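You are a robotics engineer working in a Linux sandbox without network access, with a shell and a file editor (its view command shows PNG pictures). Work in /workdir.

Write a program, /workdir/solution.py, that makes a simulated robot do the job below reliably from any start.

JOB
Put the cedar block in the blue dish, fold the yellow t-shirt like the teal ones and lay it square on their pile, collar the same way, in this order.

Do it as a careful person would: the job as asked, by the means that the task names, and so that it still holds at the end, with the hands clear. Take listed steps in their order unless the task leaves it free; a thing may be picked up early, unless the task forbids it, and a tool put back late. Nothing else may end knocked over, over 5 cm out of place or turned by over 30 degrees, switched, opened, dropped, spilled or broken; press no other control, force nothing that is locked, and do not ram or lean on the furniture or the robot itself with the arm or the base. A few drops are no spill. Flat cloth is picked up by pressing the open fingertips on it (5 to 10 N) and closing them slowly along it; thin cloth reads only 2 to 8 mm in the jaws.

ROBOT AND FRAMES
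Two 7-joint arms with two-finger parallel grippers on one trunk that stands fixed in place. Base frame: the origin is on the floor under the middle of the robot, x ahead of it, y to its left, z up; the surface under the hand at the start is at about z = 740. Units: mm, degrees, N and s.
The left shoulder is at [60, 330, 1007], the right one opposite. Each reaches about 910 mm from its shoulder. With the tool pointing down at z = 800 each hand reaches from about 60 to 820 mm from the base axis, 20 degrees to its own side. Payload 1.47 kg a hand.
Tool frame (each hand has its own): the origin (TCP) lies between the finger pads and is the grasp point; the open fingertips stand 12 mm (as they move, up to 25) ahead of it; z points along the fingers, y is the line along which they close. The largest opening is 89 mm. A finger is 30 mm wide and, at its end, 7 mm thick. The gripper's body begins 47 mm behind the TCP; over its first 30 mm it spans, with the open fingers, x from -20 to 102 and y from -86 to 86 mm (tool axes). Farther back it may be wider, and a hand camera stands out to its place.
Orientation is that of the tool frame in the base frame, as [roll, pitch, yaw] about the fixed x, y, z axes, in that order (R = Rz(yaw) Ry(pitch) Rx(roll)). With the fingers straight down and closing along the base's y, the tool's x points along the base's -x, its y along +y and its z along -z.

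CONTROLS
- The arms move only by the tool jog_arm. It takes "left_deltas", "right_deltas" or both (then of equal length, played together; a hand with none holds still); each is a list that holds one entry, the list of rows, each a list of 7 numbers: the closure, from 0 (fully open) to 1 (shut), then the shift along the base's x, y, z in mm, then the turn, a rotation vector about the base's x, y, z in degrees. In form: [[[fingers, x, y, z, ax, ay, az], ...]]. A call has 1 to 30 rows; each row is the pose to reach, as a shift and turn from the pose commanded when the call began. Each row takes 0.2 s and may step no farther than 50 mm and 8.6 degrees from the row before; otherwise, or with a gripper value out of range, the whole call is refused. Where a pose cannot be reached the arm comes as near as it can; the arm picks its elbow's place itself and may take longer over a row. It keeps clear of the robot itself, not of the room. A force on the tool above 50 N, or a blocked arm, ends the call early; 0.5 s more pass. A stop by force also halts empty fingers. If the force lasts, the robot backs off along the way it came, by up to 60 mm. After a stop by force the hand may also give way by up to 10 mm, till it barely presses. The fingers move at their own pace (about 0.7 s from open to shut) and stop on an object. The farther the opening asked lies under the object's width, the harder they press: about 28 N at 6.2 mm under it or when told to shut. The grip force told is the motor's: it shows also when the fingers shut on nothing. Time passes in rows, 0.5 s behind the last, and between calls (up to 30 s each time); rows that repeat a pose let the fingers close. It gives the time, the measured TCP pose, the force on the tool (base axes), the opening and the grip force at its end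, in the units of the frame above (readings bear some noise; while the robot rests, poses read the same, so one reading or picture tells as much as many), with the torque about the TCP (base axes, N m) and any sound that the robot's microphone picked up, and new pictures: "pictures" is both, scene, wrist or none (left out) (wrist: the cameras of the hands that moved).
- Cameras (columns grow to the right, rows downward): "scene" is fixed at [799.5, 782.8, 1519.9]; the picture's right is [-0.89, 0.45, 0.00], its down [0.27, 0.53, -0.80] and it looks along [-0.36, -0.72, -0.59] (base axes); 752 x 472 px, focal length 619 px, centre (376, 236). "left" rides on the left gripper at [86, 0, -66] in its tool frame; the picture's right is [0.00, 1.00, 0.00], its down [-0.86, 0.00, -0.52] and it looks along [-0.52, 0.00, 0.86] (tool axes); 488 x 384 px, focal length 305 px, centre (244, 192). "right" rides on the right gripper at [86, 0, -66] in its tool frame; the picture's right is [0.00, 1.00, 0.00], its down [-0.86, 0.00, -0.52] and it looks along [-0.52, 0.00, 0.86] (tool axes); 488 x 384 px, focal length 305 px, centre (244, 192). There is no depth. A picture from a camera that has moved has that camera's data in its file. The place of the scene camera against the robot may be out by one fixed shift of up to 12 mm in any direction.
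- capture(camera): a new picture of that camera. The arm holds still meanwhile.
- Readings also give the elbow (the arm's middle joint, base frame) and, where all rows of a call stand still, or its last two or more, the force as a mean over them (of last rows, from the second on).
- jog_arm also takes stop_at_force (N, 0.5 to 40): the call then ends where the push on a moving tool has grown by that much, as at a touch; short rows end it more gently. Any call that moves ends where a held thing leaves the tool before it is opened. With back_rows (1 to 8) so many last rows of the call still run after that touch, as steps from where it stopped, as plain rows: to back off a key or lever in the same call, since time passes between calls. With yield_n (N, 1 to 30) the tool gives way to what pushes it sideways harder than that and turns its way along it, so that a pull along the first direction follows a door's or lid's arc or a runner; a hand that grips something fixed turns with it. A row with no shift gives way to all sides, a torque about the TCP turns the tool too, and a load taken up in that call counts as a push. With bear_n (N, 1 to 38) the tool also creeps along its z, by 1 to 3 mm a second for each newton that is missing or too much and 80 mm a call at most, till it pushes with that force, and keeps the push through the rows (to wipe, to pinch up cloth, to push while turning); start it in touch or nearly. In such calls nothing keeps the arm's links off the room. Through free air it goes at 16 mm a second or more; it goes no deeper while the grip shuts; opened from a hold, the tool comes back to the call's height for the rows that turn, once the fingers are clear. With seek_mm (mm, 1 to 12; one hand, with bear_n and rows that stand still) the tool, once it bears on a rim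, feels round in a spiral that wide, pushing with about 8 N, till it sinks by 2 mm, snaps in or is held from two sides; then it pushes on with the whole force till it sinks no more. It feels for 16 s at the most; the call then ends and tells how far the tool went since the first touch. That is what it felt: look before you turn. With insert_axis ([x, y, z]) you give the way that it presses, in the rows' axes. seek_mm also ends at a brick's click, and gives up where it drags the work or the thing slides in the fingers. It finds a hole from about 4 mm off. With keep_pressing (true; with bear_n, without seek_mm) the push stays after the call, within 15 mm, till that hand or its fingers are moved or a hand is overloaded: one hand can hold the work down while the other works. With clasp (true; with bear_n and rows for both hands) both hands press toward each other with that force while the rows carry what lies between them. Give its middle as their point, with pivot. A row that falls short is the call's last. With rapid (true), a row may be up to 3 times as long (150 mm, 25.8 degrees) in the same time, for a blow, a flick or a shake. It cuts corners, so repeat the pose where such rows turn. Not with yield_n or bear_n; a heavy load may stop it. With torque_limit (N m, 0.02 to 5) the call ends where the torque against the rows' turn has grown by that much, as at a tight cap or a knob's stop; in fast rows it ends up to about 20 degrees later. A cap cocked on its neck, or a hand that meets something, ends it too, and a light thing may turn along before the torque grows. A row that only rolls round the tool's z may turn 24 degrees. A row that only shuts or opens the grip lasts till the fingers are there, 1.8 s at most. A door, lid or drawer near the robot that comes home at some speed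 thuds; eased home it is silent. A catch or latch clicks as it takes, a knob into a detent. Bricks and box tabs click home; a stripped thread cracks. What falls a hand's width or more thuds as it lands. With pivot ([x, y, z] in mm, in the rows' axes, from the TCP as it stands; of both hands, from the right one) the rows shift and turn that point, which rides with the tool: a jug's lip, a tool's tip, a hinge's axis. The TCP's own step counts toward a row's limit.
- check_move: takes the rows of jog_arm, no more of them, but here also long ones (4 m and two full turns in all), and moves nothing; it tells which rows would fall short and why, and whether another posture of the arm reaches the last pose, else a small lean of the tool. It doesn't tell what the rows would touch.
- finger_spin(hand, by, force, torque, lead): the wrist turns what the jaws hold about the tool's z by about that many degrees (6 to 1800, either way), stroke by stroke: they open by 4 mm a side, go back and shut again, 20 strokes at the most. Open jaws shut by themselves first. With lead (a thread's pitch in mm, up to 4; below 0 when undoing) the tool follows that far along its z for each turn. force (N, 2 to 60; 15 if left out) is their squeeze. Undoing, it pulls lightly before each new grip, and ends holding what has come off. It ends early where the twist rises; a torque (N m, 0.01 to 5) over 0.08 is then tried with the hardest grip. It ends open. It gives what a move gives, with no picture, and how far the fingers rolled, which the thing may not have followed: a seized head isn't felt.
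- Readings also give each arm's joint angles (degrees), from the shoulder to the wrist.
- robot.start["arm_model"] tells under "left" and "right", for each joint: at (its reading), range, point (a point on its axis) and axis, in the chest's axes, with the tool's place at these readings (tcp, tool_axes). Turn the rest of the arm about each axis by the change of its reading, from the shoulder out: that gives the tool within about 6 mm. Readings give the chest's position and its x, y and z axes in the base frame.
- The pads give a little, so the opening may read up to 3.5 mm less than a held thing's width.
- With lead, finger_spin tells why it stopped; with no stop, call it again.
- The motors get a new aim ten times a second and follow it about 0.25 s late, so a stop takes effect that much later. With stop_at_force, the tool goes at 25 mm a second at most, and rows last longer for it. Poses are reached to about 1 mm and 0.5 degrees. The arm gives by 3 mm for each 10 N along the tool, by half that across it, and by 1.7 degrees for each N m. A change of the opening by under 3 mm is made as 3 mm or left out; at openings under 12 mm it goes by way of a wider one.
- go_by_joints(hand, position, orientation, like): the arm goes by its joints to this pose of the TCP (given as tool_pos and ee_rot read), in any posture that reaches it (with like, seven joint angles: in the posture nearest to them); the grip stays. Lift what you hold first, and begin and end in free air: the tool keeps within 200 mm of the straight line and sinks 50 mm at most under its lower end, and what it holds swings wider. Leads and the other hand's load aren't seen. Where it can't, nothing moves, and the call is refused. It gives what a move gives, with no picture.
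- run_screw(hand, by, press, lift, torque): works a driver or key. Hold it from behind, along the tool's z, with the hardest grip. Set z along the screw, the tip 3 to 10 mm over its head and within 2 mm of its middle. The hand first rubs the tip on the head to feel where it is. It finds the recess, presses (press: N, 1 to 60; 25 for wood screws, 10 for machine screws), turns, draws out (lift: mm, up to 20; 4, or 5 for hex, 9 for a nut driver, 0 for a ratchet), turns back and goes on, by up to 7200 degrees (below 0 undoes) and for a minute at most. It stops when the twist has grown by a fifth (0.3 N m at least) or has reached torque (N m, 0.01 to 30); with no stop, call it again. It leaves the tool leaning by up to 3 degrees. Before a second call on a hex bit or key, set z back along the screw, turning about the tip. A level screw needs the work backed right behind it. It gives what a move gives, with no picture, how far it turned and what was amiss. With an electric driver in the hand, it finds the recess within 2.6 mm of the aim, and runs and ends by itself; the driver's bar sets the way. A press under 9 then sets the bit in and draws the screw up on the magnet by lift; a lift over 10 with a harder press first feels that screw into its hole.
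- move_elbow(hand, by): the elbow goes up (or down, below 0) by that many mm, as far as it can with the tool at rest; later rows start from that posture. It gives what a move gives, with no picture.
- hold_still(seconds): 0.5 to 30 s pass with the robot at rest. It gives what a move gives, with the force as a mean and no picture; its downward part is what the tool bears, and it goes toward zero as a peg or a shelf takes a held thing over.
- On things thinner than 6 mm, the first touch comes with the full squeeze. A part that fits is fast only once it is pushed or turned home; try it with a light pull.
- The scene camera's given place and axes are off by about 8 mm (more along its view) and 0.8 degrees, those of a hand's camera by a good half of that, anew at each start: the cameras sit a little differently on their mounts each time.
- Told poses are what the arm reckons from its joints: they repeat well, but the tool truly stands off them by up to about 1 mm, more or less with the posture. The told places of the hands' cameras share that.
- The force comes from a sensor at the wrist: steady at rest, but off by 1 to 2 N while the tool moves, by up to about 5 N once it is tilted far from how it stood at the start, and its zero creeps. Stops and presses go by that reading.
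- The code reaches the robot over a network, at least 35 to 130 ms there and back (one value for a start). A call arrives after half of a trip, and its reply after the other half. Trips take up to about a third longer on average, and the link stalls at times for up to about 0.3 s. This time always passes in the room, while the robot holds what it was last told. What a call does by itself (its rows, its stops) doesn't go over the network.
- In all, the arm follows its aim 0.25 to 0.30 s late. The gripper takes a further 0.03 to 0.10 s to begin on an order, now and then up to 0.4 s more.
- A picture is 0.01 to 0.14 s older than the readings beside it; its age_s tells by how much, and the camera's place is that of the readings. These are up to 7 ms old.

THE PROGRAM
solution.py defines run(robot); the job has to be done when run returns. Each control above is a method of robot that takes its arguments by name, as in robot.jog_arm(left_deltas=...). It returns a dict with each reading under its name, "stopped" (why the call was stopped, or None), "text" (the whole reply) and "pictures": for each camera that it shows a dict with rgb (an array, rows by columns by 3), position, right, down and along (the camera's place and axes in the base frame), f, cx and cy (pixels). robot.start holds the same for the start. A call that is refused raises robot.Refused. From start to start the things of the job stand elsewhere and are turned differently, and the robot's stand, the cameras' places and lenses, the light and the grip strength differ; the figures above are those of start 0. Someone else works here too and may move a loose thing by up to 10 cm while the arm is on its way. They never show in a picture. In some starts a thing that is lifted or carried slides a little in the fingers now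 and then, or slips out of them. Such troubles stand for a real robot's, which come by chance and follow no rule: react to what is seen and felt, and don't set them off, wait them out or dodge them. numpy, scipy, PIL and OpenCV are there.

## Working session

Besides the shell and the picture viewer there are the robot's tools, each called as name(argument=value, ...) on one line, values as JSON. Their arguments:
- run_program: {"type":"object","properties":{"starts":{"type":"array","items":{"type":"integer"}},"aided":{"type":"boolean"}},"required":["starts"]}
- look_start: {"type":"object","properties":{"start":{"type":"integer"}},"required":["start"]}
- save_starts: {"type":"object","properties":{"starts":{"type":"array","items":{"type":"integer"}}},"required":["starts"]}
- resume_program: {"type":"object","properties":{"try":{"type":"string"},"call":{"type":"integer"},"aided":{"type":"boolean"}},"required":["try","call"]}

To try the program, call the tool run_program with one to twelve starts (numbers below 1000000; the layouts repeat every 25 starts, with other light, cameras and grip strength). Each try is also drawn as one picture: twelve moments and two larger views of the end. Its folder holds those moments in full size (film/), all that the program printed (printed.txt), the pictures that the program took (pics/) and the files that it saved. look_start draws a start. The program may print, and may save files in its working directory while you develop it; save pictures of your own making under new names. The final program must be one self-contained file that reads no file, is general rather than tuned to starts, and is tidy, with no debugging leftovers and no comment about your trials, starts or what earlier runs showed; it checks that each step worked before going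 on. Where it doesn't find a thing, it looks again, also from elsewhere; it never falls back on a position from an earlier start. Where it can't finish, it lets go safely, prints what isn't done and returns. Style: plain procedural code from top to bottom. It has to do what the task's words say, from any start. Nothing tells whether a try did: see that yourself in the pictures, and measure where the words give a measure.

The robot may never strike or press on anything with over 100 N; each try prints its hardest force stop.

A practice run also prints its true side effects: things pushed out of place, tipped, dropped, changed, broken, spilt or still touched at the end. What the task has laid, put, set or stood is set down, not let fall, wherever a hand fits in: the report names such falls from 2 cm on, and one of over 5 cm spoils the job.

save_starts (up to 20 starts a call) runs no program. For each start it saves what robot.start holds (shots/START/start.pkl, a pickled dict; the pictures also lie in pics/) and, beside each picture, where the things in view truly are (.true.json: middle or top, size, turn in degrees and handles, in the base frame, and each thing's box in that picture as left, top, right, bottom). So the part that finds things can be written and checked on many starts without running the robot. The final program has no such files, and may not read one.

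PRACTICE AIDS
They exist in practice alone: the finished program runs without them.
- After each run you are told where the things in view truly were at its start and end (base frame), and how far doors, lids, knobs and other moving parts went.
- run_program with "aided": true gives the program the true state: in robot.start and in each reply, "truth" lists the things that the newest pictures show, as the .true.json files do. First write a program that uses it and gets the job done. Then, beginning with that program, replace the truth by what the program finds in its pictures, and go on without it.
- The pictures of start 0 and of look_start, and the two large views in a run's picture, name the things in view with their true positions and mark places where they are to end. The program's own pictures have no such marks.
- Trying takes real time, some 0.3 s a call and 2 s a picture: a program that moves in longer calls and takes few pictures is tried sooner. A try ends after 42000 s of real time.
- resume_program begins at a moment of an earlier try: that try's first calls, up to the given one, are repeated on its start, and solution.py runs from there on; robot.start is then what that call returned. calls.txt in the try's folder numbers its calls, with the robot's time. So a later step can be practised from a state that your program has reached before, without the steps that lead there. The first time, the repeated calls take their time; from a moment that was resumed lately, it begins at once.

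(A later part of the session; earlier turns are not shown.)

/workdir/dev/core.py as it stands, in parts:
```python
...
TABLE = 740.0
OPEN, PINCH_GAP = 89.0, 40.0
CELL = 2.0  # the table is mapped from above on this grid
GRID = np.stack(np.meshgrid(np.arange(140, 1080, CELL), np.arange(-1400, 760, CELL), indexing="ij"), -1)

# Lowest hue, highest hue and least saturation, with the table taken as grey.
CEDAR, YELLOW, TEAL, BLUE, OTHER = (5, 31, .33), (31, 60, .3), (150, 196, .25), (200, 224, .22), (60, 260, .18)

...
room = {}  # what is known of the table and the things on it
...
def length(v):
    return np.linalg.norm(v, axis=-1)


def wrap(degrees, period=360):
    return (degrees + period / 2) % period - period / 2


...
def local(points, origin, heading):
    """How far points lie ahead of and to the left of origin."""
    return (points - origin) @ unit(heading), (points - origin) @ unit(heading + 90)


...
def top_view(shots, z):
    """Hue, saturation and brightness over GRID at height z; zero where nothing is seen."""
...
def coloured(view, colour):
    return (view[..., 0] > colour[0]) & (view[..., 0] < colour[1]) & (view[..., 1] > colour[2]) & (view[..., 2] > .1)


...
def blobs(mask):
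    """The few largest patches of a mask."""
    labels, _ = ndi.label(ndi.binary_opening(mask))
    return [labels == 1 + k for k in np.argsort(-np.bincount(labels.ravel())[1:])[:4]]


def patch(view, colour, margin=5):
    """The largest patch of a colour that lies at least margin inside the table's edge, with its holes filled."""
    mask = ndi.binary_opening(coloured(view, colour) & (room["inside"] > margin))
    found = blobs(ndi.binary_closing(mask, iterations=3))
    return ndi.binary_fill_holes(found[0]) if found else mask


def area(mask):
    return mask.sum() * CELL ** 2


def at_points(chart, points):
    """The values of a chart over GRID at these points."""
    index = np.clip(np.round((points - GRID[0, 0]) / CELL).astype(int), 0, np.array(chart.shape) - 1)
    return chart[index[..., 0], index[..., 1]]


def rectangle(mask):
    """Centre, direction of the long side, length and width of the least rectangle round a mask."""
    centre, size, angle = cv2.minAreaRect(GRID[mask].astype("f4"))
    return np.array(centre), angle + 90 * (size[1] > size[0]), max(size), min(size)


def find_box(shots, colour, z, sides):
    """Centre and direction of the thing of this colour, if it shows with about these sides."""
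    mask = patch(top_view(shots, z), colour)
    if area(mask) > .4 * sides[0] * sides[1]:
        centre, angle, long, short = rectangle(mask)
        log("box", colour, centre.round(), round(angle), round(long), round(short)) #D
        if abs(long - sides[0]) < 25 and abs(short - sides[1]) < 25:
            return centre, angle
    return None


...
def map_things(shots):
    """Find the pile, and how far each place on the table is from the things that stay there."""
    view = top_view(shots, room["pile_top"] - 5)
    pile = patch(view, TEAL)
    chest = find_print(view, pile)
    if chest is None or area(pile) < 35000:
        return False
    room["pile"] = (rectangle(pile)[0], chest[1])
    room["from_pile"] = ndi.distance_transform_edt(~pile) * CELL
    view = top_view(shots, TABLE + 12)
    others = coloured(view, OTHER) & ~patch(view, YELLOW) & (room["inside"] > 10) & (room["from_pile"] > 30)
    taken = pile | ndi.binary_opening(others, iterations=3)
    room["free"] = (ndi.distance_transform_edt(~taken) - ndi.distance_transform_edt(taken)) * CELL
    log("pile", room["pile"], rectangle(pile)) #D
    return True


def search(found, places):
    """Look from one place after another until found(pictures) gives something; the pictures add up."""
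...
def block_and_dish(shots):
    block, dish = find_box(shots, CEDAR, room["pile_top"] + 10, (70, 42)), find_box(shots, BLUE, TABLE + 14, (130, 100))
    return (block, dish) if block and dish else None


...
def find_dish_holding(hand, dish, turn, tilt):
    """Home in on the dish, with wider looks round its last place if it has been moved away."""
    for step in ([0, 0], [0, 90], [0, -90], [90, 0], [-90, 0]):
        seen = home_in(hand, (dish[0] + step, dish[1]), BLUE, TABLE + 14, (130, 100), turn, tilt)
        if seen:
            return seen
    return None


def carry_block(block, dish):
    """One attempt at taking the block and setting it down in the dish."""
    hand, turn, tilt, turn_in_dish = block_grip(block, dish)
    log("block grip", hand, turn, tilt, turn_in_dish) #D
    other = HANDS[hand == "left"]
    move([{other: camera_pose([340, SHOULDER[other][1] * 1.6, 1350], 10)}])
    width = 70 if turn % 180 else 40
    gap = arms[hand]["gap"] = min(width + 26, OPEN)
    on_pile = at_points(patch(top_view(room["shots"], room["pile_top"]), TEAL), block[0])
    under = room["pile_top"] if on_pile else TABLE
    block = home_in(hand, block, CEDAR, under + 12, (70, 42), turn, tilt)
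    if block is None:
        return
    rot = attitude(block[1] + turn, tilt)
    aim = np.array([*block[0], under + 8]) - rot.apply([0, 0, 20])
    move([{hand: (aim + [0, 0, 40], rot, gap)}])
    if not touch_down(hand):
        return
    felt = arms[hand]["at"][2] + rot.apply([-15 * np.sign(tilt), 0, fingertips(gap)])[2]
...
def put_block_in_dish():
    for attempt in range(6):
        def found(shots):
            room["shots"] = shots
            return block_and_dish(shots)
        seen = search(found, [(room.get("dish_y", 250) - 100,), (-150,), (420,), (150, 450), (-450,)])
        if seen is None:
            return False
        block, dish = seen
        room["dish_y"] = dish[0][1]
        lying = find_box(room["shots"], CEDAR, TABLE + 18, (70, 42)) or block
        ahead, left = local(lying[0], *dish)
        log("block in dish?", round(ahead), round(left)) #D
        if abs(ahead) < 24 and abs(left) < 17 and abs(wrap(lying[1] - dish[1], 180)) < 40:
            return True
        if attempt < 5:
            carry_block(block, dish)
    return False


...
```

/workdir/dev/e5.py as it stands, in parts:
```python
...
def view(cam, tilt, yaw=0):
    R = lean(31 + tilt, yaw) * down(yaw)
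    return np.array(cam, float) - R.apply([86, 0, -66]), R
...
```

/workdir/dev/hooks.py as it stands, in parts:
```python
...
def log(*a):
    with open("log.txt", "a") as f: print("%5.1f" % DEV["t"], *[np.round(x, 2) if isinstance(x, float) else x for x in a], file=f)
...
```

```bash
    far = np.hypot(length(xy - SHOULDER[hand][:2]), z - SHOULDER[hand][2])
    return ((np.maximum(0, far - 760) / 35) ** 2 + 30 * np.maximum(0, far - 900) + (np.maximum(0, 340 - far) / 20) ** 2
            + 5 * np.maximum(0, xy[..., 0] + 110 - room["back"]) + 5 * np.maximum(0, 205 - xy[..., 0]))


def pinch(spots, inward, closing, tilts=None):
    """Pinch the cloth with each hand at its spot, and again further inward where a pinch comes up empty."""
    spots, empty = dict(spots), list(spots)
    for _ in range(3):
        stops, rows = [{}, {}, {}], {}
        for hand in empty:
            yaw, tilt, _ = pinch_pose(hand, spots[hand], closing)
            tilt = max(tilt, (tilts or {}).get(hand, tilt))
            arms[hand]["yaw"], rot = yaw, attitude(yaw, tilt)
            z = room["pile_top"] if at_points(room["from_pile"], spots[hand]) < 20 else surface(spots[hand]) if at_points(room["free"], spots[hand]) < 20 else TABLE
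            place = np.array([*spots[hand], z + 5]) - rot.apply([-12 * np.sign(tilt) * min(1, abs(tilt) / 15), 0, fingertips(PINCH_GAP)])
            for stop, height in zip(stops, (110, 20, 0)):
                stop[hand] = (place + [0, 0, height], within_reach(hand, place + [0, 0, height], rot), PINCH_GAP)
            log("pinch", hand, spots[hand].round(), "yaw", round(yaw), "tilt", tilt, "askew", round(wrap(yaw + 90 - closing, 180))) #D
        move(stops)
        for hand in empty:
            # The finger on the other hand's side stays put, so that the cloth between the hands isn't strained.
            at, rot, _ = pose(hand)
            line = sum(spots.values()) - len(spots) * spots[hand]
            jaws = rot.apply([0, 1, 0])
            slide = jaws * (jaws[:2] @ line) / max(length(line), 1) * PINCH_GAP / 2
            rows[hand] = [(at + t * slide, rot, (1 - t) * PINCH_GAP) for t in (0, .25, .5, .75, 1, 1)]
        play(rows, bear_n=6)
        empty = [h for h in empty if arms[h]["width"] < 1]
        if not empty:
            return True
        let_go(empty)
        for hand in empty:
            spots[hand] = shifted(spots[hand], inward[hand], 12)
    let_go([h for h in spots if h not in empty])
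    return False


def let_go(hands):
    if hands:
        opened = {h: (*pose(h)[:2], PINCH_GAP + 5) for h in hands}
        move([opened, opened, {h: (at - rot.apply([0, 0, 35]) + [0, 0, 35], rot, gap) for h, (at, rot, gap) in opened.items()}])


def held_point(hand):
    return arms[hand]["at"] + arms[hand]["rot"].apply([0, 0, 24])


def hold_of(hands, tilts=None):
    """The middle between the hands, the heading square to their line, and each hand's place and attitude in that frame."""
    points = [held_point(h)[:2] for h in hands]
    middle, heading = np.mean(points, axis=0), azimuth(points[0] - points[-1]) - 90 if len(hands) > 1 else 0
    return middle, heading, {h: (local(p, middle, heading)[1], arms[h]["yaw"] - heading, (tilts or {}).get(h, 0))
                             for h, p in zip(hands, points)}


def holding(hold, middle, heading, z):
    """The stop at which the fingertips of a hold stand about middle, at height z."""
    stop = {}
    for hand, (left, yaw, tilt) in hold.items():
        point = np.array([*shifted(middle, heading, 0, left), z[hand] if isinstance(z, dict) else z])
        rot = attitude(heading + yaw, tilt)
        rot = within_reach(hand, point - within_reach(hand, point, rot).apply([0, 0, 24]), rot)
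        stop[hand] = (point - rot.apply([0, 0, 24]), rot, 0)
    return stop


def holds(hands):
    return all(arms[h]["width"] > .8 for h in hands)


def plan_lay(span, drop, least_run, body, next_pinches, senses=(1, -1)):
    """Where to lay cloth that hangs by drop from one hand (span 0) or two, so that it lies clear and can be taken next.

    The hands move while they sink, and the cloth's low end stays where it touched. Places on the cloth count back
    from that end (None: at the hands) and to the left: body holds (back, left, weight) and next_pinches holds
    (hand, back, left, closing line, weight). Gives the place of the low end, the heading, the sense in which the low
    end lies from the hands along that heading, and the hands' run.
    """
    room_for = (room["inside"][::12, ::12] > 20) & (room["free"][::12, ::12] > 0)
    ends = GRID[::12, ::12][room_for & (room["from_pile"][::12, ::12] < 800)]
    hands = {"left": span / 2, "right": -span / 2} if span else {"right": 0}
    plans = []
    for heading in range(-80, 61, 10):
        for sense in senses:
            for run in np.linspace(drop, least_run, 4):
                def spot(back, left):
                    return shifted(ends, heading, -sense * (run if back is None else min(back, run)), left)
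                cost = (heading / 30) ** 2 * (span > 0) + (drop - run) / 15
                for hand, left in hands.items():
                    cost = cost + carry_cost(hand, spot(0, left), TABLE + drop + 30) + carry_cost(hand, spot(None, left), TABLE + 40)
                    cost = cost + np.maximum(0, 15 - at_points(room["inside"], spot(None, left))) ** 2 / 300
                for back, left, weight in body:
                    cost = cost + weight * (np.clip(15 - at_points(room["free"], spot(back, left)), 0, 80)
                                            + np.maximum(0, 15 - at_points(room["inside"], spot(back, left)))) / 10
                for hand, back, left, closing, weight in next_pinches:
                    cost = cost + weight * pinch_cost(hand, spot(back, left), heading + closing)
                plans.append((cost.min(), ends[cost.argmin()], heading, sense, run))
    log("plan", *min(plans, key=lambda plan: plan[0])) #D
    return min(plans, key=lambda plan: plan[0])[1:]


def pull_taut(hold, middle, heading, z, span):
    """Draw the hands apart, to span at most, until the cloth between them is just taut; gives the new hold."""
    def spanning(width):
        return {h: (np.sign(left) * width / 2, *rest) for h, (left, *rest) in hold.items()}
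    if span < 2 * hold["left"][0] + 10:
        return hold
    reply = move([holding(spanning(span), middle, heading, z)], step=10, stop_at_force=4)
    return spanning(length(held_point("left") - held_point("right")) - 14 * bool(reply["stopped"]))


def lay_out(hands, drop, plan, span=0, pause=1):
    """Lift the held cloth until it hangs free and lay it down as planned; tells whether the hands kept hold of it."""
    end, heading, sense, run = plan
    middle, held_heading, hold = hold_of(hands)
    turn = heading if len(hands) > 1 else 0
    top = TABLE + drop + 40
    move([holding(hold, middle, held_heading, TABLE + 130)] + [holding(hold, end, turn, top)] * (1 + pause))
    if span and holds(hands):
        hold = pull_taut(hold, end, turn, top, span)
    glance("hang") #D
    finish = shifted(end, heading, -sense * run)
    low = {h: surface(shifted(finish, turn, 0, hold[h][0])) + 16 for h in hands}
    slope = {h: max(low[h], TABLE + drop - run) for h in hands}
    stops = [holding(hold, end, turn, TABLE + drop)]
    stops += [holding(hold, end + t * (finish - end), turn, {h: TABLE + drop + t * (slope[h] - TABLE - drop) for h in hands}) for t in (.5, 1)]
    stops.append(holding(hold, finish, turn, low))
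    if move(stops, step=42)["stopped"]:
        move(stops[-1:])
    kept = holds(hands)
    room.update(let_go_at={h: held_point(h)[:2] for h in hands}, laid_along=heading + 90 - 90 * sense, shirt_y=(end[1] + finish[1]) / 2)
    let_go(hands)
    return kept


# ---------------------------------------------------------------- opening the shirt

def plan_fan(drop):
    """Lay a strand so that both its ends can be pinched."""
    return plan_lay(0, drop, .85 * drop, [(drop * k / 4, side * (100 - 18 * k), 1) for k in range(4) for side in (1, -1)],
                    [("left", None, 0, 90, drop > 400), ("right", 20, 50, 90, .5), ("right", 20, -50, 90, .5)], senses=(1,))


def draw_out_heap(shirt):
    """Grasp the top of the heap and trail it over the table: a corner comes to lie at the far end."""
    plan = plan_fan(320)
    centre = GRID[shirt].mean(0)
    yaw, tilt, _ = pinch_pose("right", centre, 90)
    arms["right"]["yaw"], rot = yaw, attitude(yaw, tilt)
    place = np.array([*centre, TABLE + 68])
    move([{"right": (place + [0, 0, height], within_reach("right", place + [0, 0, height], rot), OPEN)} for height in (110, 0)])
    grip(["right"], 0)
    return "strand" if holds(["right"]) and lay_out(["right"], 320, plan, pause=0) else None


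def draw_out_corner(shirt, away_from):
    """Hang the shirt from the corner that lies farthest from a point, and lay it out as a fan."""
    place, outward, _ = max(corners(shirt), key=lambda c: length(c[0] - away_from) + 100 * c[2]
                            - pinch_cost("right", shifted(c[0], c[1], -22), c[1] + 90))
    plan = plan_fan(DIAGONAL - 20)
    if pinch({"right": shifted(place, outward, -22)}, {"right": outward + 180}, outward + 90) and lay_out(["right"], DIAGONAL - 20, plan, pause=0):
        return "strand"
    return None


def share_out(a, b):
    """Give two pinches, each (spot, inward azimuth), to the hands: cost, spots, inward azimuths and closing line."""
    closing = azimuth(a[0] - b[0]) + 90
    cost, left, right = min(((pinch_cost("left", l[0], closing) + pinch_cost("right", r[0], closing) + max(0, r[0][1] - l[0][1]), l, r)
                             for l, r in ((a, b), (b, a))), key=lambda way: way[0])
    return cost, {"left": left[0], "right": right[0]}, {"left": left[1], "right": right[1]}, closing


def spread(a, b, cuffs):
    """Hang the shirt from two corners and lay it down. From its two cuffs this bares the hem, else a cuff."""
    cost, spots, inward, closing = share_out(*[(shifted(place, outward, -22), outward + 180) for place, outward, _ in (a, b)])
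    log("spread cost", cost) #D
    if cost > 400:
        return None
    span = length(spots["left"] - spots["right"])
    if cuffs:
        drop, span = 370, max(span, 450)
        plan = plan_lay(span, drop, 200, [(back, side * 170, 2) for back in (0, 100) for side in (1, -1)],
                        [("left", 30, 150, 0, 1), ("right", 30, -150, 0, 1)])
    else:
        drop = 330
        plan = plan_lay(span, drop, 240, [(40, -100, 1), (40, 100, 1), (150, 0, 1)],
                        [("left", None, span / 2, 0, 1), ("right", 50, -110, 0, 1), ("right", None, -span / 2, 0, .15)])
    return "spread" if pinch(spots, inward, closing) and lay_out(HANDS, drop, plan, span * cuffs, pause=0) else None


def spread_strand(shirt):
    """Take both ends of a strand that is long enough to run from corner to corner."""
    found = corners(shirt)
    near = min(found, key=lambda c: length(c[0] - room["let_go_at"]["right"]))
    far = max(found, key=lambda c: length(c[0] - near[0]))
    log("strand", near, far, length(far[0] - near[0])) #D
    if length(far[0] - near[0]) < .78 * DIAGONAL:
        return None
    return spread(near, far, cuffs=False)


def spread_cuffs(shirt):
    """After a spread from a cuff and a hem corner, take the cuff that trailed and the held end farther from it."""
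    found = corners(shirt)
    ends = [min(found, key=lambda c: length(c[0] - xy)) for xy in room["let_go_at"].values()]
    trailing = [c for c in found if local(c[0], ends[0][0], room["laid_along"])[0] > 110]
    if not trailing:
        return None
    cuff = max(trailing, key=lambda c: c[2])
    return spread(cuff, max(ends, key=lambda c: length(c[0] - cuff[0])), cuffs=True)


def lay_flat(hem):
    """Hang the shirt from its hem and lay it flat, with the collar away from the robot."""
    _, middle, heading, half = hem
    cost, spots, inward, closing = share_out(*[(shifted(middle, heading, 30, side * (half - 20)), heading - 45 * side) for side in (1, -1)])
    if cost > 400:
        return None
    drop, span = LENGTH - 25, 2 * (HALF_WIDTH - 20)
    body = [(back, side * left, weight) for back, left, weight in ((40, 150, 2), (140, 170, 2), (160, 245, .7), (330, 170, 1)) for side in (1, -1)]
    plan = plan_lay(span, drop, 300, body, [("left", FOLD_DEPTH, span / 2, 0, 1.5), ("right", FOLD_DEPTH, -span / 2, 0, 1.5)], senses=(1,))
    return "flat" if pinch(spots, inward, closing) and lay_out(HANDS, drop, plan, span, pause=3) else None


# ---------------------------------------------------------------- folding

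def collar_of(chest):
    return shifted(*chest, PRINT_DEPTH)


def chest_is_flat(shirt, chest):
    """Tells whether the shirt covers the whole outline of its chest, and nothing lies beyond the collar."""
    collar, heading = collar_of(chest), chest[1]
    shares = (cover(shirt, collar, heading, (-205, -65), (-145, 145)), cover(shirt, collar, heading, (-65, -35), (-95, 95)),
              1 - cover(shirt, collar, heading, (30, 60), (-170, 170)))
    log("chest", np.round(shares, 2)) #D
    return min(shares) > .93


def reach_of(shirt, origin, heading, half_width):
    """How far the shirt reaches from origin along heading, within a strip of that half width."""
    ahead, left = local(GRID[shirt], origin, heading)
    return np.median([ahead[abs(left - middle) < 8].max(initial=0) for middle in np.linspace(-half_width, half_width, 9)])


def fold_in_half(shirt, chest):
    """Lift the shirt by both sides of its waist and lay it down with the lower half under the chest."""
    collar, heading = collar_of(chest), chest[1]
    waist = shifted(collar, heading, -min(FOLD_DEPTH, reach_of(shirt, collar, heading + 180, 140) - 22))
    edges = {side: min(reach_of(shirt, waist, heading + 90 * side, 15), HALF_WIDTH + 3) for side in (1, -1)}
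    log("waist", waist.round(), edges) #D
    cost, spots, inward, closing = share_out(*[(shifted(waist, heading, 0, side * (edge - 20)), heading - 90 * side) for side, edge in edges.items()])
    if cost > 400 or min(edges.values()) < HALF_WIDTH - 35:
        return None
    span, drop = length(spots["left"] - spots["right"]), FOLD_DEPTH
    body = [(back, side * left, weight) for back, left, weight in ((20, 170, 2), (220, 170, 2), (160, 245, .7)) for side in (1, -1)]
    plan = plan_lay(span, drop, drop, body, [("left", FOLD_DEPTH - 25, 104, 90, 1.5), ("right", 52, 104, 90, 1.5)], senses=(1,))
    return "halved" if pinch(spots, inward, closing) and lay_out(HANDS, drop, plan, pause=3) else None


def is_halved(shirt, chest):
    """Tells whether the shirt is as long as a folded one, with both sleeves out to the sides."""
    collar, heading = collar_of(chest), chest[1]
    size = reach_of(shirt, collar, heading + 180, 90) + max(0, reach_of(shirt, collar, heading, 90))
    sleeves = [cover(shirt, collar, heading, (-185, -135), sorted((side * 180, side * 215))) for side in (1, -1)]
    log("halved", size, np.round(sleeves, 2)) #D
    return abs(size - FOLD_DEPTH) < 24 and min(sleeves) > .3


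def drape_path(edge):
    """The hands' way over the pile, as (offset toward their own side, height), that folds both sides of the shirt under."""
    hang = HALF_WIDTH + edge
    width = 2 * edge
    first = [(45 + SHIFT, hang + 85), (45 + SHIFT, hang + 60), (-115 + SHIFT, width - 12)]
    return first + [(-edge + (width + OVER) * np.sin(t), 14 + (width - 26) * np.cos(t) ** POWER) for t in np.linspace(.3, np.pi / 2, 6)]
SHIFT, OVER, POWER = -25, -10, 1.2


def lay_on_pile(shirt, chest):
    """Lift the halved shirt by one side fold and drape it on the pile in an S, which folds both sides under."""
    (collar, heading), (centre, pile_heading), edge = (collar_of(chest), chest[1]), room["pile"], 104
    fold = reach_of(shirt, collar, heading + 180, 90)
    depths = np.array([52, fold - 25])
    ways = []
    for side in (1, -1):
        for order in (HANDS, HANDS[::-1]):
            spots = dict(zip(order, shifted(collar, heading, -depths, side * edge)))
            cost = sum(pinch_cost(h, spots[h], heading + 90) for h in HANDS)
            for offset, height in drape_path(edge):
                places = dict(zip(order, shifted(centre, pile_heading, fold / 2 - depths, side * offset)))
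                cost += sum(carry_cost(h, places[h], room["pile_top"] + height) for h in HANDS) / 3
            cost += sum(max(0, at["right"][1] - at["left"][1]) for at in (spots, places)) / 4
            ways.append((cost, side, order, spots))
    cost, side, (far, near), spots = min(ways, key=lambda way: way[0])
    log("pile way", [round(w[0]) for w in ways], side, far, "far; fold", fold) #D
    tilts = {near: min(20 + max(0, pinch_pose(far, spots[far], heading + 90)[1]), 50)}
    if not pinch(spots, {h: heading - 90 * side for h in HANDS}, heading + 90, tilts):
        return None
    middle, held_heading, hold = hold_of(HANDS, {near: 25})
    turned = held_heading + pile_heading - heading
    stops = [holding(hold, shifted(centre, pile_heading, fold / 2 - depths.mean() + 4, side * offset), turned, room["pile_top"] + height)
             for offset, height in drape_path(edge)]
    inward = heading - 90 * side
    move([holding(hold, shifted(middle, inward, 15), held_heading, TABLE + 160),
          holding(hold, shifted(middle, inward, 45), held_heading, TABLE + 390)] + stops[:1] * 5)
    glance("over pile") #D
    if not holds(HANDS):
        lay_out(HANDS, 360, plan_fan(360)[:1] + (0, 1, 100))
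        return None
    move(stops[1:], step=36)
    glance("draped") #D
    let_go(HANDS)
    room["shirt_y"] = centre[1]
    return "piled"


def lies_square(shots):
    """Tells whether the shirt lies folded on the pile: chest up, collar the same way, its edges at the pile's."""
    view = top_view(shots, room["pile_top"] + 8)
    shirt = patch(view, YELLOW)
    chest = find_print(view, shirt)
    ahead, left = local(GRID[shirt], *room["pile"])
    log("on pile", np.percentile(ahead, [0, 2, 98, 100]).round(), np.percentile(left, [0, 2, 98, 100]).round(), chest and np.round(local(chest[0], *room["pile"]))) #D
    return True


def find_shirt(shots):
    view = top_view(shots, TABLE + 5)
    shirt = patch(view, YELLOW, -70)
    unseen = ndi.binary_dilation(shirt, iterations=3) & (view[..., 2] == 0) & (room["inside"] > 45)
    return (shots, view, shirt) if area(shirt) > 15000 and unseen.sum() < 40 else None


def fold_shirt():
    steps = ["heap"]
    steps = resumed(steps) #D
    for _ in range(MOST_STEPS):
        y = room["shirt_y"]
        seen = search(find_shirt, [(y,), (y - 200,), (y + 200,), (y, 480), (-700,), (300,)])
        if seen is None:
            return False
        shots, view, shirt = seen
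        middle = GRID[shirt].mean(0)
        room["shirt_y"], last = middle[1], steps[-1]
        show(steps, shots, shirt) #D
        if last == "piled" and lies_square(shots):
            return True
        chest = find_print(view, shirt)
        flat = last in ("flat", "halved") and chest is not None and chest_is_flat(shirt, chest)
        hem = find_hem(shirt, chest)
        log("hem", hem) #D
        face_down = last == "flat" and area(pale(view, .28) & ndi.binary_erosion(shirt, iterations=6)) < 300
        step = None
        if last == "heap":
            step = draw_out_heap(patch(top_view(shots, TABLE + 50), YELLOW))
        elif flat and last == "halved" and is_halved(shirt, chest):
            step = lay_on_pile(shirt, chest)
        elif flat and steps[-2:] != ["halved"] * 2:
            step = fold_in_half(shirt, chest)
        elif face_down:
            step = draw_out_corner(shirt, middle + [0, 400])
        elif hem[0] > (.7 if last in ("spread", "flat") else .9) and steps[-2:] != ["flat"] * 2:
            step = lay_flat(hem)
        elif last == "spread" and steps[-3:] != ["spread"] * 3:
            step = spread_cuffs(shirt)
        elif last == "strand" and length(GRID[shirt] - room["let_go_at"]["right"]).max() > .78 * DIAGONAL:
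            step = spread_strand(shirt)
        else:
            step = draw_out_corner(shirt, room["let_go_at"]["right"] if last == "strand" else middle)
        steps.append(step)
    return False
MOST_STEPS = 9


def run(robot):
    arms.update(robot=robot, **{h: {"gap": OPEN, "mount": np.zeros(2)} for h in HANDS})
    room.update(pile_top=TABLE + 41)
    note(robot.start)
    if not resume(robot): #R
        unfold_arms()
        calibrate_cameras()
        if not search(map_table, [(-30, 340), (300, 340), (-600, 340)]):
            print("The table was not found: nothing is done.")
            return
        if not put_block_in_dish():
            print("The block is not in the dish, and the shirt is not folded.")
            return
        y = room["dish_y"] - 260
        if not search(map_things, [(y,), (y - 250,), (y + 250,), (y, 480)]):
            print("The pile was not found: the shirt is not folded.")
            return
        room["shirt_y"] = room["pile"][0][1] - 400
    if not fold_shirt():
        print("The shirt does not lie folded on the pile.")
    finish() #D
E
cat > dev/hooks.py <<'E'
import pickle
DEV = dict(t=0, pics=[], truth=None, n=0, calls=0)
def log(*a):
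    with open("log.txt", "a") as f: print("%5.1f" % DEV["t"], *[np.round(x, 2) if isinstance(x, float) else x for x in a], file=f)
def heard(r):
    DEV["t"] = r.get("time_s", DEV["t"]); DEV["calls"] += 1
    if r.get("truth"): DEV["truth"] = r["truth"]
    if "left_tool_pos" in r or "right_tool_pos" in r:
        log("      |", *["%s %s w%.1f f%s q%s" % (h[0], np.round(r[h + "_tool_pos"]).astype(int).tolist(), r[h + "_grip_width"], np.round(r[h + "_contact_force"]).astype(int).tolist(), np.round(r[h + "_joint angles"]).astype(int).tolist()) for h in HANDS if h + "_tool_pos" in r], r.get("stopped") or "")
def keep(hand, shot, reply): DEV["pics"].append((DEV["t"], hand, dict(shot), reply.get("truth")))
def glance(name):
    p = arms["robot"].capture(camera="scene")["pictures"]["scene"]
    cv2.imwrite("g%02d_%s.png" % (DEV["n"], name.replace(" ", "_")), p["rgb"][..., ::-1])
def show(steps, shots, shirt):
    DEV["n"] += 1; v = top_view(shots, TABLE + 5 if steps[-1] != "piled" else room["pile_top"] + 8)
    im = np.clip(cv2.cvtColor(v, cv2.COLOR_HSV2BGR) * 190, 0, 255).astype("u1"); ij = lambda p: tuple(int(x) for x in ((np.array(p[:2]) - GRID[0, 0]) / CELL)[::-1])
    for c in corners(shirt): cv2.circle(im, ij(c[0]), 2, (0, 0, 255), -1)
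    T = [t for t in DEV["truth"] or [] if "own_corners" in t]
    if T:
        for p, col in zip(T[0]["own_corners"] + [T[0]["neck"]], [(255, 0, 0), (255, 255, 0), (0, 255, 0), (255, 0, 255), (255, 255, 255)]): cv2.circle(im, ij(p), 4, col, 1)
    c = ij([room["front"] + 270, GRID[shirt].mean(0)[1]]); im = cv2.getRectSubPix(im, (380, 330), c)[::-1, ::-1].copy()
    cv2.putText(im, "%d %s t=%d" % (DEV["n"], steps[-1], DEV["t"]), (4, 14), 0, .5, (0, 255, 255)); cv2.imwrite("v%02d.png" % DEV["n"], im)
    log("=====", DEV["n"], steps, "area", area(shirt), T)
    pickle.dump(dict(steps=list(steps), shots=[dict(s, rgb=s["rgb"].astype("f2")) for s in shots], truth=T, room={k: (v.astype("f2") if np.ndim(v) == 2 else v) if isinstance(v, np.ndarray) else v for k, v in room.items() if k != "shots"},
                     arms={h: {k: arms[h][k] for k in ("grey", "mount")} for h in HANDS}, t=DEV["t"]), open("s%02d.pkl" % DEV["n"], "wb"))
def resume(robot): return False
def resumed(steps): return steps
def finish(): log("end", DEV["truth"])
E
cat > dev/build.py <<'E'
import sys,re
src=open('/workdir/dev/core.py').read(); hooks=open('/workdir/dev/hooks.py').read()
out=''.join(hooks if l.rstrip().endswith('#H') else l for l in src.splitlines(True))
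open('/workdir/solution.py','w').write(out)
E
python3 - <<'E'
s=open('/workdir/sim/world.py').read()
s=s.replace("(200,470,170)","(213,454,-171)").replace("(200,170,170)","(318,93,-179)").replace("(200,440,170)","(232,430,180)").replace("(200,220,170)","(311,240,172)")
s=s.replace("    def begin(s):","""    def heap(s):
        c = s.c; hx, hy = HEAP[s.k]; c.flat(np.array([hx, hy, 1100.]), s.rng.uniform(0, 360), s.rng.choice([1, -1])); i = c.near(s.rng.normal(0, 15), s.rng.normal(245, 15)); c.x[:, :2] += [hx, hy] - c.x[i, :2]
        c.x[:, 2] += s.rng.normal(0, .3, len(c.x)); c.ref = None; A = c.A; c.boxes([s.box["table"]])
        for t in range(130):
            A["AI"][:4] = i; A["AW"][0, :3] = 1, 0, 0; A["AT"][0, :3] = hx, hy, np.interp(t, [0, 60, 130], [1100, 1100, 850]); A["AV"][0] = 0; A["N"][7] = 1; c.step(40)
        A["N"][7] = 0; c.boxes(list(s.box.values())); s.quiet = 0; s.wait(1); s.t = 0; s.active = 0; return s
    def begin(s):""")
s=s.replace("k[(np.hypot(l[:, 0] + 15, l[:, 1]) < 21) | (abs(l[:, 0] + 80) < 10) & (abs(l[:, 1]) < 55)] = 170, 168, 140","k[(np.hypot(l[:, 0] + 32, l[:, 1]) < 22) | (abs(l[:, 0] + 83) < 12) & (abs(l[:, 1]) < 59)] = 170, 166, 145")
s=s.replace("pile=(50, 95, 88)","pile=(50, 90, 85)").replace("shorts=(85, 95, 60)","shorts=(76, 82, 57)").replace("block=(165, 100, 72)","block=(150, 100, 70)").replace("dish=(55, 75, 100)","dish=(55, 75, 95)").replace("im[:] = 186, 146, 60","im[:] = 170, 134, 62")
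s=s.replace("""r = dict(stopped=stopped, text="", time_s=round(s.t, 1), pictures={c: s.picture(c) for c in cams})""","""r = dict(stopped=stopped, text="", time_s=round(s.t, 1), pictures={c: s.picture(c) for c in cams})
        if cams: r["truth"] = [dict(own_corners=[s.c.x[s.c.near(*p)].round().tolist() for p in ((170, 467), (-170, 467), (-253, 153), (253, 153))], neck=s.c.x[s.c.near(0, 12)].round().tolist())]""")
open('/workdir/sim/world.py','w').write(s)
E
cat > sim/go.py <<'E'
"""go.py tag k[:seed] ... : run dev/core.py in the local simulator"""
import sys, os, glob, time, traceback
sys.path.insert(0,'/workdir/sim'); from world import *
tag=sys.argv[1]; src=open('/workdir/dev/core.py').read(); opts=[a for a in sys.argv[2:] if '=' in a]
for a in sys.argv[2:]:
    if '=' in a: continue
    k,seed=(list(map(int,a.split(':')))+[0])[:2]; d=f'/workdir/tmp/{tag}/{k}_{seed}'; os.makedirs(d,exist_ok=True); os.chdir(d)
    for f in glob.glob('*'): os.remove(f)
    t0=time.time(); rb=Robot(k,seed,verbose=False,lb=[15,12,18][seed%3]); rb.film=None; g={}; exec(compile(src,'core.py','exec'),g)
    for o in opts: exec(o,g,None) if not o.startswith('rb.') else exec(o)
    rb.warn=lambda m,rb=rb,g=g: (m.split(':')[0] not in rb.warned[-2:]) and (rb.warned.append(m.split(':')[0]),g['log']('!!',m))
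    rb.heap().begin(); g['log']('camerr',{h:e[0].round(1) for h,e in rb.camerr.items()})
    try: g['run'](rb)
    except Exception: traceback.print_exc()
    L=open('log.txt').read().splitlines(); st=[l for l in L if '=====' in l]
    print(a,'t',round(rb.t),'active',round(rb.active),'real',round(time.time()-t0),st and st[-1].split('area')[0][12:],[l[6:] for l in L if 'on pile' in l],sorted(set(rb.warned)),flush=True)
    fs=sorted(glob.glob('v*.png'))
    if fs: sheet([cv2.imread(f) for f in fs]+[cv2.resize(rb.top(np.array(rb.box['pile'][0][:2]),f=1.8),(380,330))],5,'all.png')
E
cd sim; timeout 550 python3 go.py L 0; grep -v '   |' ../tmp/L/0_0/log.txt | cut -c1-200
```

```text
The block is not in the dish, and the shirt is not folded.
0 t 64 active 4 real 10 [] [] []
  0.0 camerr {'left': array([-0.3,  1.6,  0.3]), 'right': array([ 2.4, -1.8, -3.2])}
 11.4 mount left [-0.9 -0. ]
 11.4 mount right [0.4 5.2]
 14.4 table [ 360. -628.] [934. 458.]
 16.6 box (5, 31, 0.33) [508. 444.] 180 232 16
 16.6 box (200, 224, 0.22) [478. 290.] 171 131 103
 18.4 box (5, 31, 0.33) [618.   9.] 115 75 49
 18.4 box (200, 224, 0.22) [480. 290.] 171 132 102
 18.4 box (5, 31, 0.33) [630.   9.] 118 66 47
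 18.4 block in dish? -195 252
 18.4 block grip left 180 0 180
 23.8 box (5, 31, 0.33) [522. 373.] 25 152 66
 26.8 box (5, 31, 0.33) [507. 445.] 0 230 14
 26.8 box (200, 224, 0.22) [479. 290.] 170 131 103
 28.4 box (5, 31, 0.33) [617.   9.] 113 76 48
 28.4 box (200, 224, 0.22) [479. 289.] 171 132 102
 28.4 box (5, 31, 0.33) [633.  10.] 117 64 49
 28.4 block in dish? -197 251
 28.4 block grip left 180 0 180
 33.8 box (5, 31, 0.33) [528. 373.] 23 168 67
 36.8 box (5, 31, 0.33) [620.  10.] 115 77 43
 36.8 box (200, 224, 0.22) [479. 290.] 170 131 102
 36.8 box (5, 31, 0.33) [633.   1.] 114 81 45
 36.8 block in dish? -200 259
 36.8 block grip left 180 0 180
 41.4 box (5, 31, 0.33) [516. 383.] 16 153 68
 44.4 box (5, 31, 0.33) [507. 445.] 0 230 14
 44.4 box (200, 224, 0.22) [478. 290.] 171 132 103
 46.0 box (5, 31, 0.33) [617.   9.] 114 76 48
 46.0 box (200, 224, 0.22) [480. 289.] 171 132 102
 46.0 box (5, 31, 0.33) [632.  10.] 117 64 49
 46.0 block in dish? -197 250
 46.0 block grip left 180 0 180
 51.4 box (5, 31, 0.33) [522. 402.] 180 164 68
 54.4 box (5, 31, 0.33) [507. 445.] 0 230 14
 54.4 box (200, 224, 0.22) [479. 290.] 170 131 102
 56.0 box (5, 31, 0.33) [618.   9.] 113 76 47
 56.0 box (200, 224, 0.22) [479. 290.] 171 132 102
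 56.0 box (5, 31, 0.33) [633.  10.] 117 64 49
 56.0 block in dish? -197 251
 56.0 block grip left 180 0 180
 61.4 box (5, 31, 0.33) [531. 373.] 23 170 67
 64.4 box (5, 31, 0.33) [620.  10.] 115 76 43
 64.4 box (200, 224, 0.22) [479. 290.] 170 131 102
 64.4 box (5, 31, 0.33) [633.   0.] 115 80 45
 64.4 block in dish? -200 259
```

```bash
cd /workdir; python3 - <<'E'
s=open('dev/core.py').read()
def rep(a,b):
    global s
    assert s.count(a)==1,(a,s.count(a)); s=s.replace(a,b)
rep('''# Lowest hue, highest hue and least saturation, with the table taken as grey.
CEDAR, YELLOW, TEAL, BLUE, OTHER = (5, 31, .33), (31, 60, .3), (150, 196, .25), (200, 224, .22), (60, 260, .18)''',
'''# Lowest hue, highest hue, least saturation and least brightness, with the table taken as white.
CEDAR, YELLOW, TEAL = (5, 31, .33, .3), (31, 60, .3, .12), (150, 196, .25, .1)
BLUE, OTHER = (200, 226, .2, .1), (60, 260, .18, .1)''')
rep("(view[..., 2] > .1)","(view[..., 2] > colour[3])")
rep('''def patch(view, colour, margin=5):
    """The largest patch of a colour that lies at least margin inside the table's edge, with its holes filled."""
    mask = ndi.binary_opening(coloured(view, colour) & (room["inside"] > margin))
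    found = blobs(ndi.binary_closing(mask, iterations=3))
    return ndi.binary_fill_holes(found[0]) if found else mask
''','''def patches(view, colour, margin=5):
    """The largest patches of a colour that lie at least margin inside the table's edge, with their holes filled."""
    mask = ndi.binary_opening(coloured(view, colour) & (room["inside"] > margin))
    return [ndi.binary_fill_holes(blob) for blob in blobs(ndi.binary_closing(mask, iterations=3))] or [mask]
''')
rep('''    mask = patch(top_view(shots, z), colour)
    if area(mask) > .4 * sides[0] * sides[1]:
        centre, angle, long, short = rectangle(mask)
        log("box", colour, centre.round(), round(angle), round(long), round(short)) #D
        if abs(long - sides[0]) < 25 and abs(short - sides[1]) < 25:
            return centre, angle
''','''    for mask in patches(top_view(shots, z), colour):
        if area(mask) > .4 * sides[0] * sides[1]:
            centre, angle, long, short = rectangle(mask)
            log("box", colour[0], centre.round(), round(angle), round(long), round(short)) #D
            if abs(long - sides[0]) < 25 and abs(short - sides[1]) < 20:
                return centre, angle
''')
rep("pile = patch(view, TEAL)","pile = patches(view, TEAL)[0]")
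rep("~patch(view, YELLOW) &","~patches(view, YELLOW)[0] &")
rep("shirt = patch(view, YELLOW)\n","shirt = patches(view, YELLOW)[0]\n")
rep("patch(view, YELLOW, -70)","patches(view, YELLOW, -70)[0]")
rep("patch(top_view(shots, TABLE + 50), YELLOW)","patches(top_view(shots, TABLE + 50), YELLOW)[0]")
rep('''    block, dish = find_box(shots, CEDAR, room["pile_top"] + 10, (70, 42)), find_box(shots, BLUE, TABLE + 14, (130, 100))
    return (block, dish) if block and dish else None
''','''    """The block, the dish and whether the block lies on the pile."""
    block, dish = find_box(shots, CEDAR, room["pile_top"] + 10, BLOCK), find_box(shots, BLUE, TABLE + 14, DISH)
    pile = GRID[patches(top_view(shots, room["pile_top"]), TEAL)[0]]
    on_pile = bool(block) and (length(pile - block[0]) < 55).sum() * CELL ** 2 > 3000
    if not on_pile:
        block = find_box(shots, CEDAR, TABLE + 14, BLOCK)
    return (block, dish, on_pile) if block and dish else None
''')
rep("OPEN, PINCH_GAP = 89.0, 40.0\n","OPEN, PINCH_GAP = 89.0, 40.0\nBLOCK, DISH = (70, 40), (130, 100)\n")
rep("BLUE, TABLE + 14, (130, 100), turn","BLUE, TABLE + 14, DISH, turn")
rep("def carry_block(block, dish):","def carry_block(block, dish, on_pile):")
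rep('''    on_pile = at_points(patch(top_view(room["shots"], room["pile_top"]), TEAL), block[0])
''','')
rep("under + 12, (70, 42), turn","under + 12, BLOCK, turn")
rep("width = 70 if turn % 180 else 40","width = BLOCK[0] if turn % 180 else BLOCK[1]")
rep('''        def found(shots):
            room["shots"] = shots
            return block_and_dish(shots)
        seen = search(found, [''','''        seen = search(block_and_dish, [''')
rep("        block, dish = seen\n","        block, dish, _ = seen\n")
rep('''        lying = find_box(room["shots"], CEDAR, TABLE + 18, (70, 42)) or block
        ahead, left = local(lying[0], *dish)''','''        ahead, left = local(block[0], *dish)''')
rep("wrap(lying[1] - dish[1], 180)","wrap(block[1] - dish[1], 180)")
rep("            carry_block(block, dish)","            carry_block(*seen)")
open('dev/core.py','w').write(s)
E
cd sim; timeout 550 python3 go.py L 0; grep -v '   |' ../tmp/L/0_0/log.txt | cut -c1-200
```

```text
The shirt does not lie folded on the pile.
0 t 189 active 94 real 88 9 ['heap', 'strand', 'strand', 'strand', 'spread', None, 'strand', 'strand', 'strand']  [] []
  0.0 camerr {'left': array([-0.3,  1.6,  0.3]), 'right': array([ 2.4, -1.8, -3.2])}
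 11.4 mount left [-0.9 -0. ]
 11.4 mount right [0.4 5.2]
 14.4 table [ 360. -628.] [934. 458.]
 16.6 box 5 [507. 444.] 180 230 16
 16.6 box 5 [620.  10.] 115 75 44
 16.6 box 200 [479. 290.] 171 132 104
 16.6 block in dish? -185 252
 16.6 block grip left 180 0 180
 20.8 box 5 [520. 398.] 4 140 65
 20.8 box 5 [388. 291.] 90 126 44
 20.8 box 5 [619.  10.] 115 74 41
 26.1 felt 782.55
 31.1 box 200 [481. 290.] 170 128 102
 39.6 box 5 [476. 285.] 170 66 37
 39.6 box 200 [478. 290.] 171 133 103
 39.6 box 5 [482. 291.] 170 70 40
 39.6 block in dish? -3 -2
 41.4 print [533. -12.] 14.4 sun 52 0 band [ 27. 122.] 3288 1712
 41.4 pile (array([611.91546631,   7.96789551]), np.float64(14.405407030211137)) (array([611.91546631,   7.96789551]), 14.452428817749023, 249.59605407714844, 216.05300903320312)
 42.6 ===== 1 ['heap'] area 28716.0 [{'own_corners': [[641.0, -445.0, 742.0], [610.0, -388.0, 742.0], [644.0, -432.0, 742.0], [653.0, -487.0, 742.0]], 'neck': [608.0, -482.0, 749.0]}]
 42.6 hem (0, None, 0, 0)
 42.6 plan 0.02 [ 692. -416.] -10 1 320.0
 57.5 ===== 2 ['heap', 'strand'] area 43616.0 [{'own_corners': [[586.0, -487.0, 742.0], [507.0, -407.0, 742.0], [477.0, -361.0, 760.0], [441.0, -522.0, 754.0]], 'neck': [446.0, -446.0, 744.0]}]
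 57.5 hem (np.float64(0.4498897921057824), array([ 526., -437.]), np.float64(-226.67483799052923), np.float64(120.96693763173474))
 57.5 plan 0.52 [ 692. -560.] -60 1 560.0
 57.5 pinch right [ 569. -467.] yaw -60 tilt 0.0 askew 0
 76.3 ===== 3 ['heap', 'strand', 'strand'] area 76376.0 [{'own_corners': [[373.0, -29.0, 742.0], [461.0, -334.0, 745.0], [556.0, -324.0, 757.0], [408.0, -389.0, 745.0]], 'neck': [595.0, -442.0, 742.0]
 76.3 hem (np.float64(0.7028721200056124), array([ 371., -207.]), np.float64(-2.264754548223422), np.float64(177.1383639983163))
 76.3 plan 0.52 [ 692. -560.] -60 1 560.0
 76.3 pinch right [ 540. -442.] yaw -78 tilt 0.0 askew 2
 95.6 ===== 4 ['heap', 'strand', 'strand', 'strand'] area 65680.0 [{'own_corners': [[546.0, -421.0, 742.0], [659.0, -465.0, 742.0], [516.0, -352.0, 756.0], [468.0, -247.0, 742.0]], 'neck': [395.0, -10
 95.6 hem (np.float64(0.4993139701939897), array([ 460., -288.]), np.float64(32.47119229084849), np.float64(156.46085772486356))
 95.6 strand (array([396., -64.]), np.float64(120.91474390116043), np.float32(0.7362722)) (array([ 652., -464.]), np.float64(-91.25195269513517), np.float32(0.72157776)) 474.91
 95.6 spread cost 0.5
 95.6 plan 1.26 [ 764. -248.] 10 1 330.0
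 95.6 pinch left [407. -83.] yaw -55 tilt 0.0 askew 1
 95.6 pinch right [ 652. -442.] yaw -56 tilt 0.0 askew 0
112.9 ===== 5 ['heap', 'strand', 'strand', 'strand', 'spread'] area 84508.0 [{'own_corners': [[720.0, -348.0, 742.0], [487.0, -553.0, 742.0], [581.0, -280.0, 742.0], [571.0, -83.0, 783.0]], 'neck': [4
112.9 hem (np.float64(0.821566236349201), array([ 597., -448.]), np.float64(-230.1454581679388), np.float64(149.80320423809366))
114.1 ===== 6 ['heap', 'strand', 'strand', 'strand', 'spread', None] area 84352.0 [{'own_corners': [[720.0, -348.0, 742.0], [487.0, -553.0, 742.0], [581.0, -280.0, 742.0], [571.0, -83.0, 783.0]], 'nec
114.1 hem (np.float64(0.8303089559509915), array([ 599., -448.]), np.float64(-229.56322975423785), np.float64(151.09268678529745))
114.1 plan 0.52 [ 692. -560.] -60 1 560.0
114.1 pinch right [ 491. -525.] yaw -109 tilt 0.0 askew -1
134.6 ===== 7 ['heap', 'strand', 'strand', 'strand', 'spread', None, 'strand'] area 65676.0 [{'own_corners': [[646.0, -226.0, 742.0], [395.0, -28.0, 757.0], [601.0, -319.0, 748.0], [651.0, -451.0, 742
134.6 hem (np.float64(0.6344645814635695), array([ 519., -133.]), np.float64(-129.28940686250036), np.float64(156.33937443907084))
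134.6 plan 0.52 [ 692. -560.] -60 1 560.0
134.6 pinch right [ 579. -464.] yaw -80 tilt 0.0 askew 1
153.8 ===== 8 ['heap', 'strand', 'strand', 'strand', 'spread', None, 'strand', 'strand'] area 56848.0 [{'own_corners': [[540.0, -356.0, 748.0], [643.0, -408.0, 742.0], [525.0, -127.0, 742.0], [452.0, 
153.8 print [ 452. -193.] 154.7 sun 5 61 band [20. 39.] 628 636
153.8 hem (np.float64(0.6948197837672104), array([ 532., -173.]), np.float64(-140.49689250573556), np.float64(169.77926846349644))
153.8 plan 0.52 [ 692. -560.] -60 1 560.0
153.8 pinch right [ 591. -420.] yaw -95 tilt 0.0 askew -2
173.5 ===== 9 ['heap', 'strand', 'strand', 'strand', 'spread', None, 'strand', 'strand', 'strand'] area 49300.0 [{'own_corners': [[559.0, -197.0, 742.0], [450.0, -108.0, 754.0], [557.0, -265.0, 742.0]
173.5 hem (np.float64(0.37772436144356497), array([ 453., -231.]), np.float64(19.89839128617662), np.float64(173.34935823359717))
173.5 plan 0.52 [ 692. -560.] -60 1 560.0
173.5 pinch right [ 605. -408.] yaw -48 tilt 0.0 askew 0
189.4 end [{'own_corners': [[559.0, -197.0, 742.0], [450.0, -108.0, 754.0], [557.0, -265.0, 742.0], [644.0, -373.0, 742.0]], 'neck': [574.0, -441.0, 753.0]}]
```

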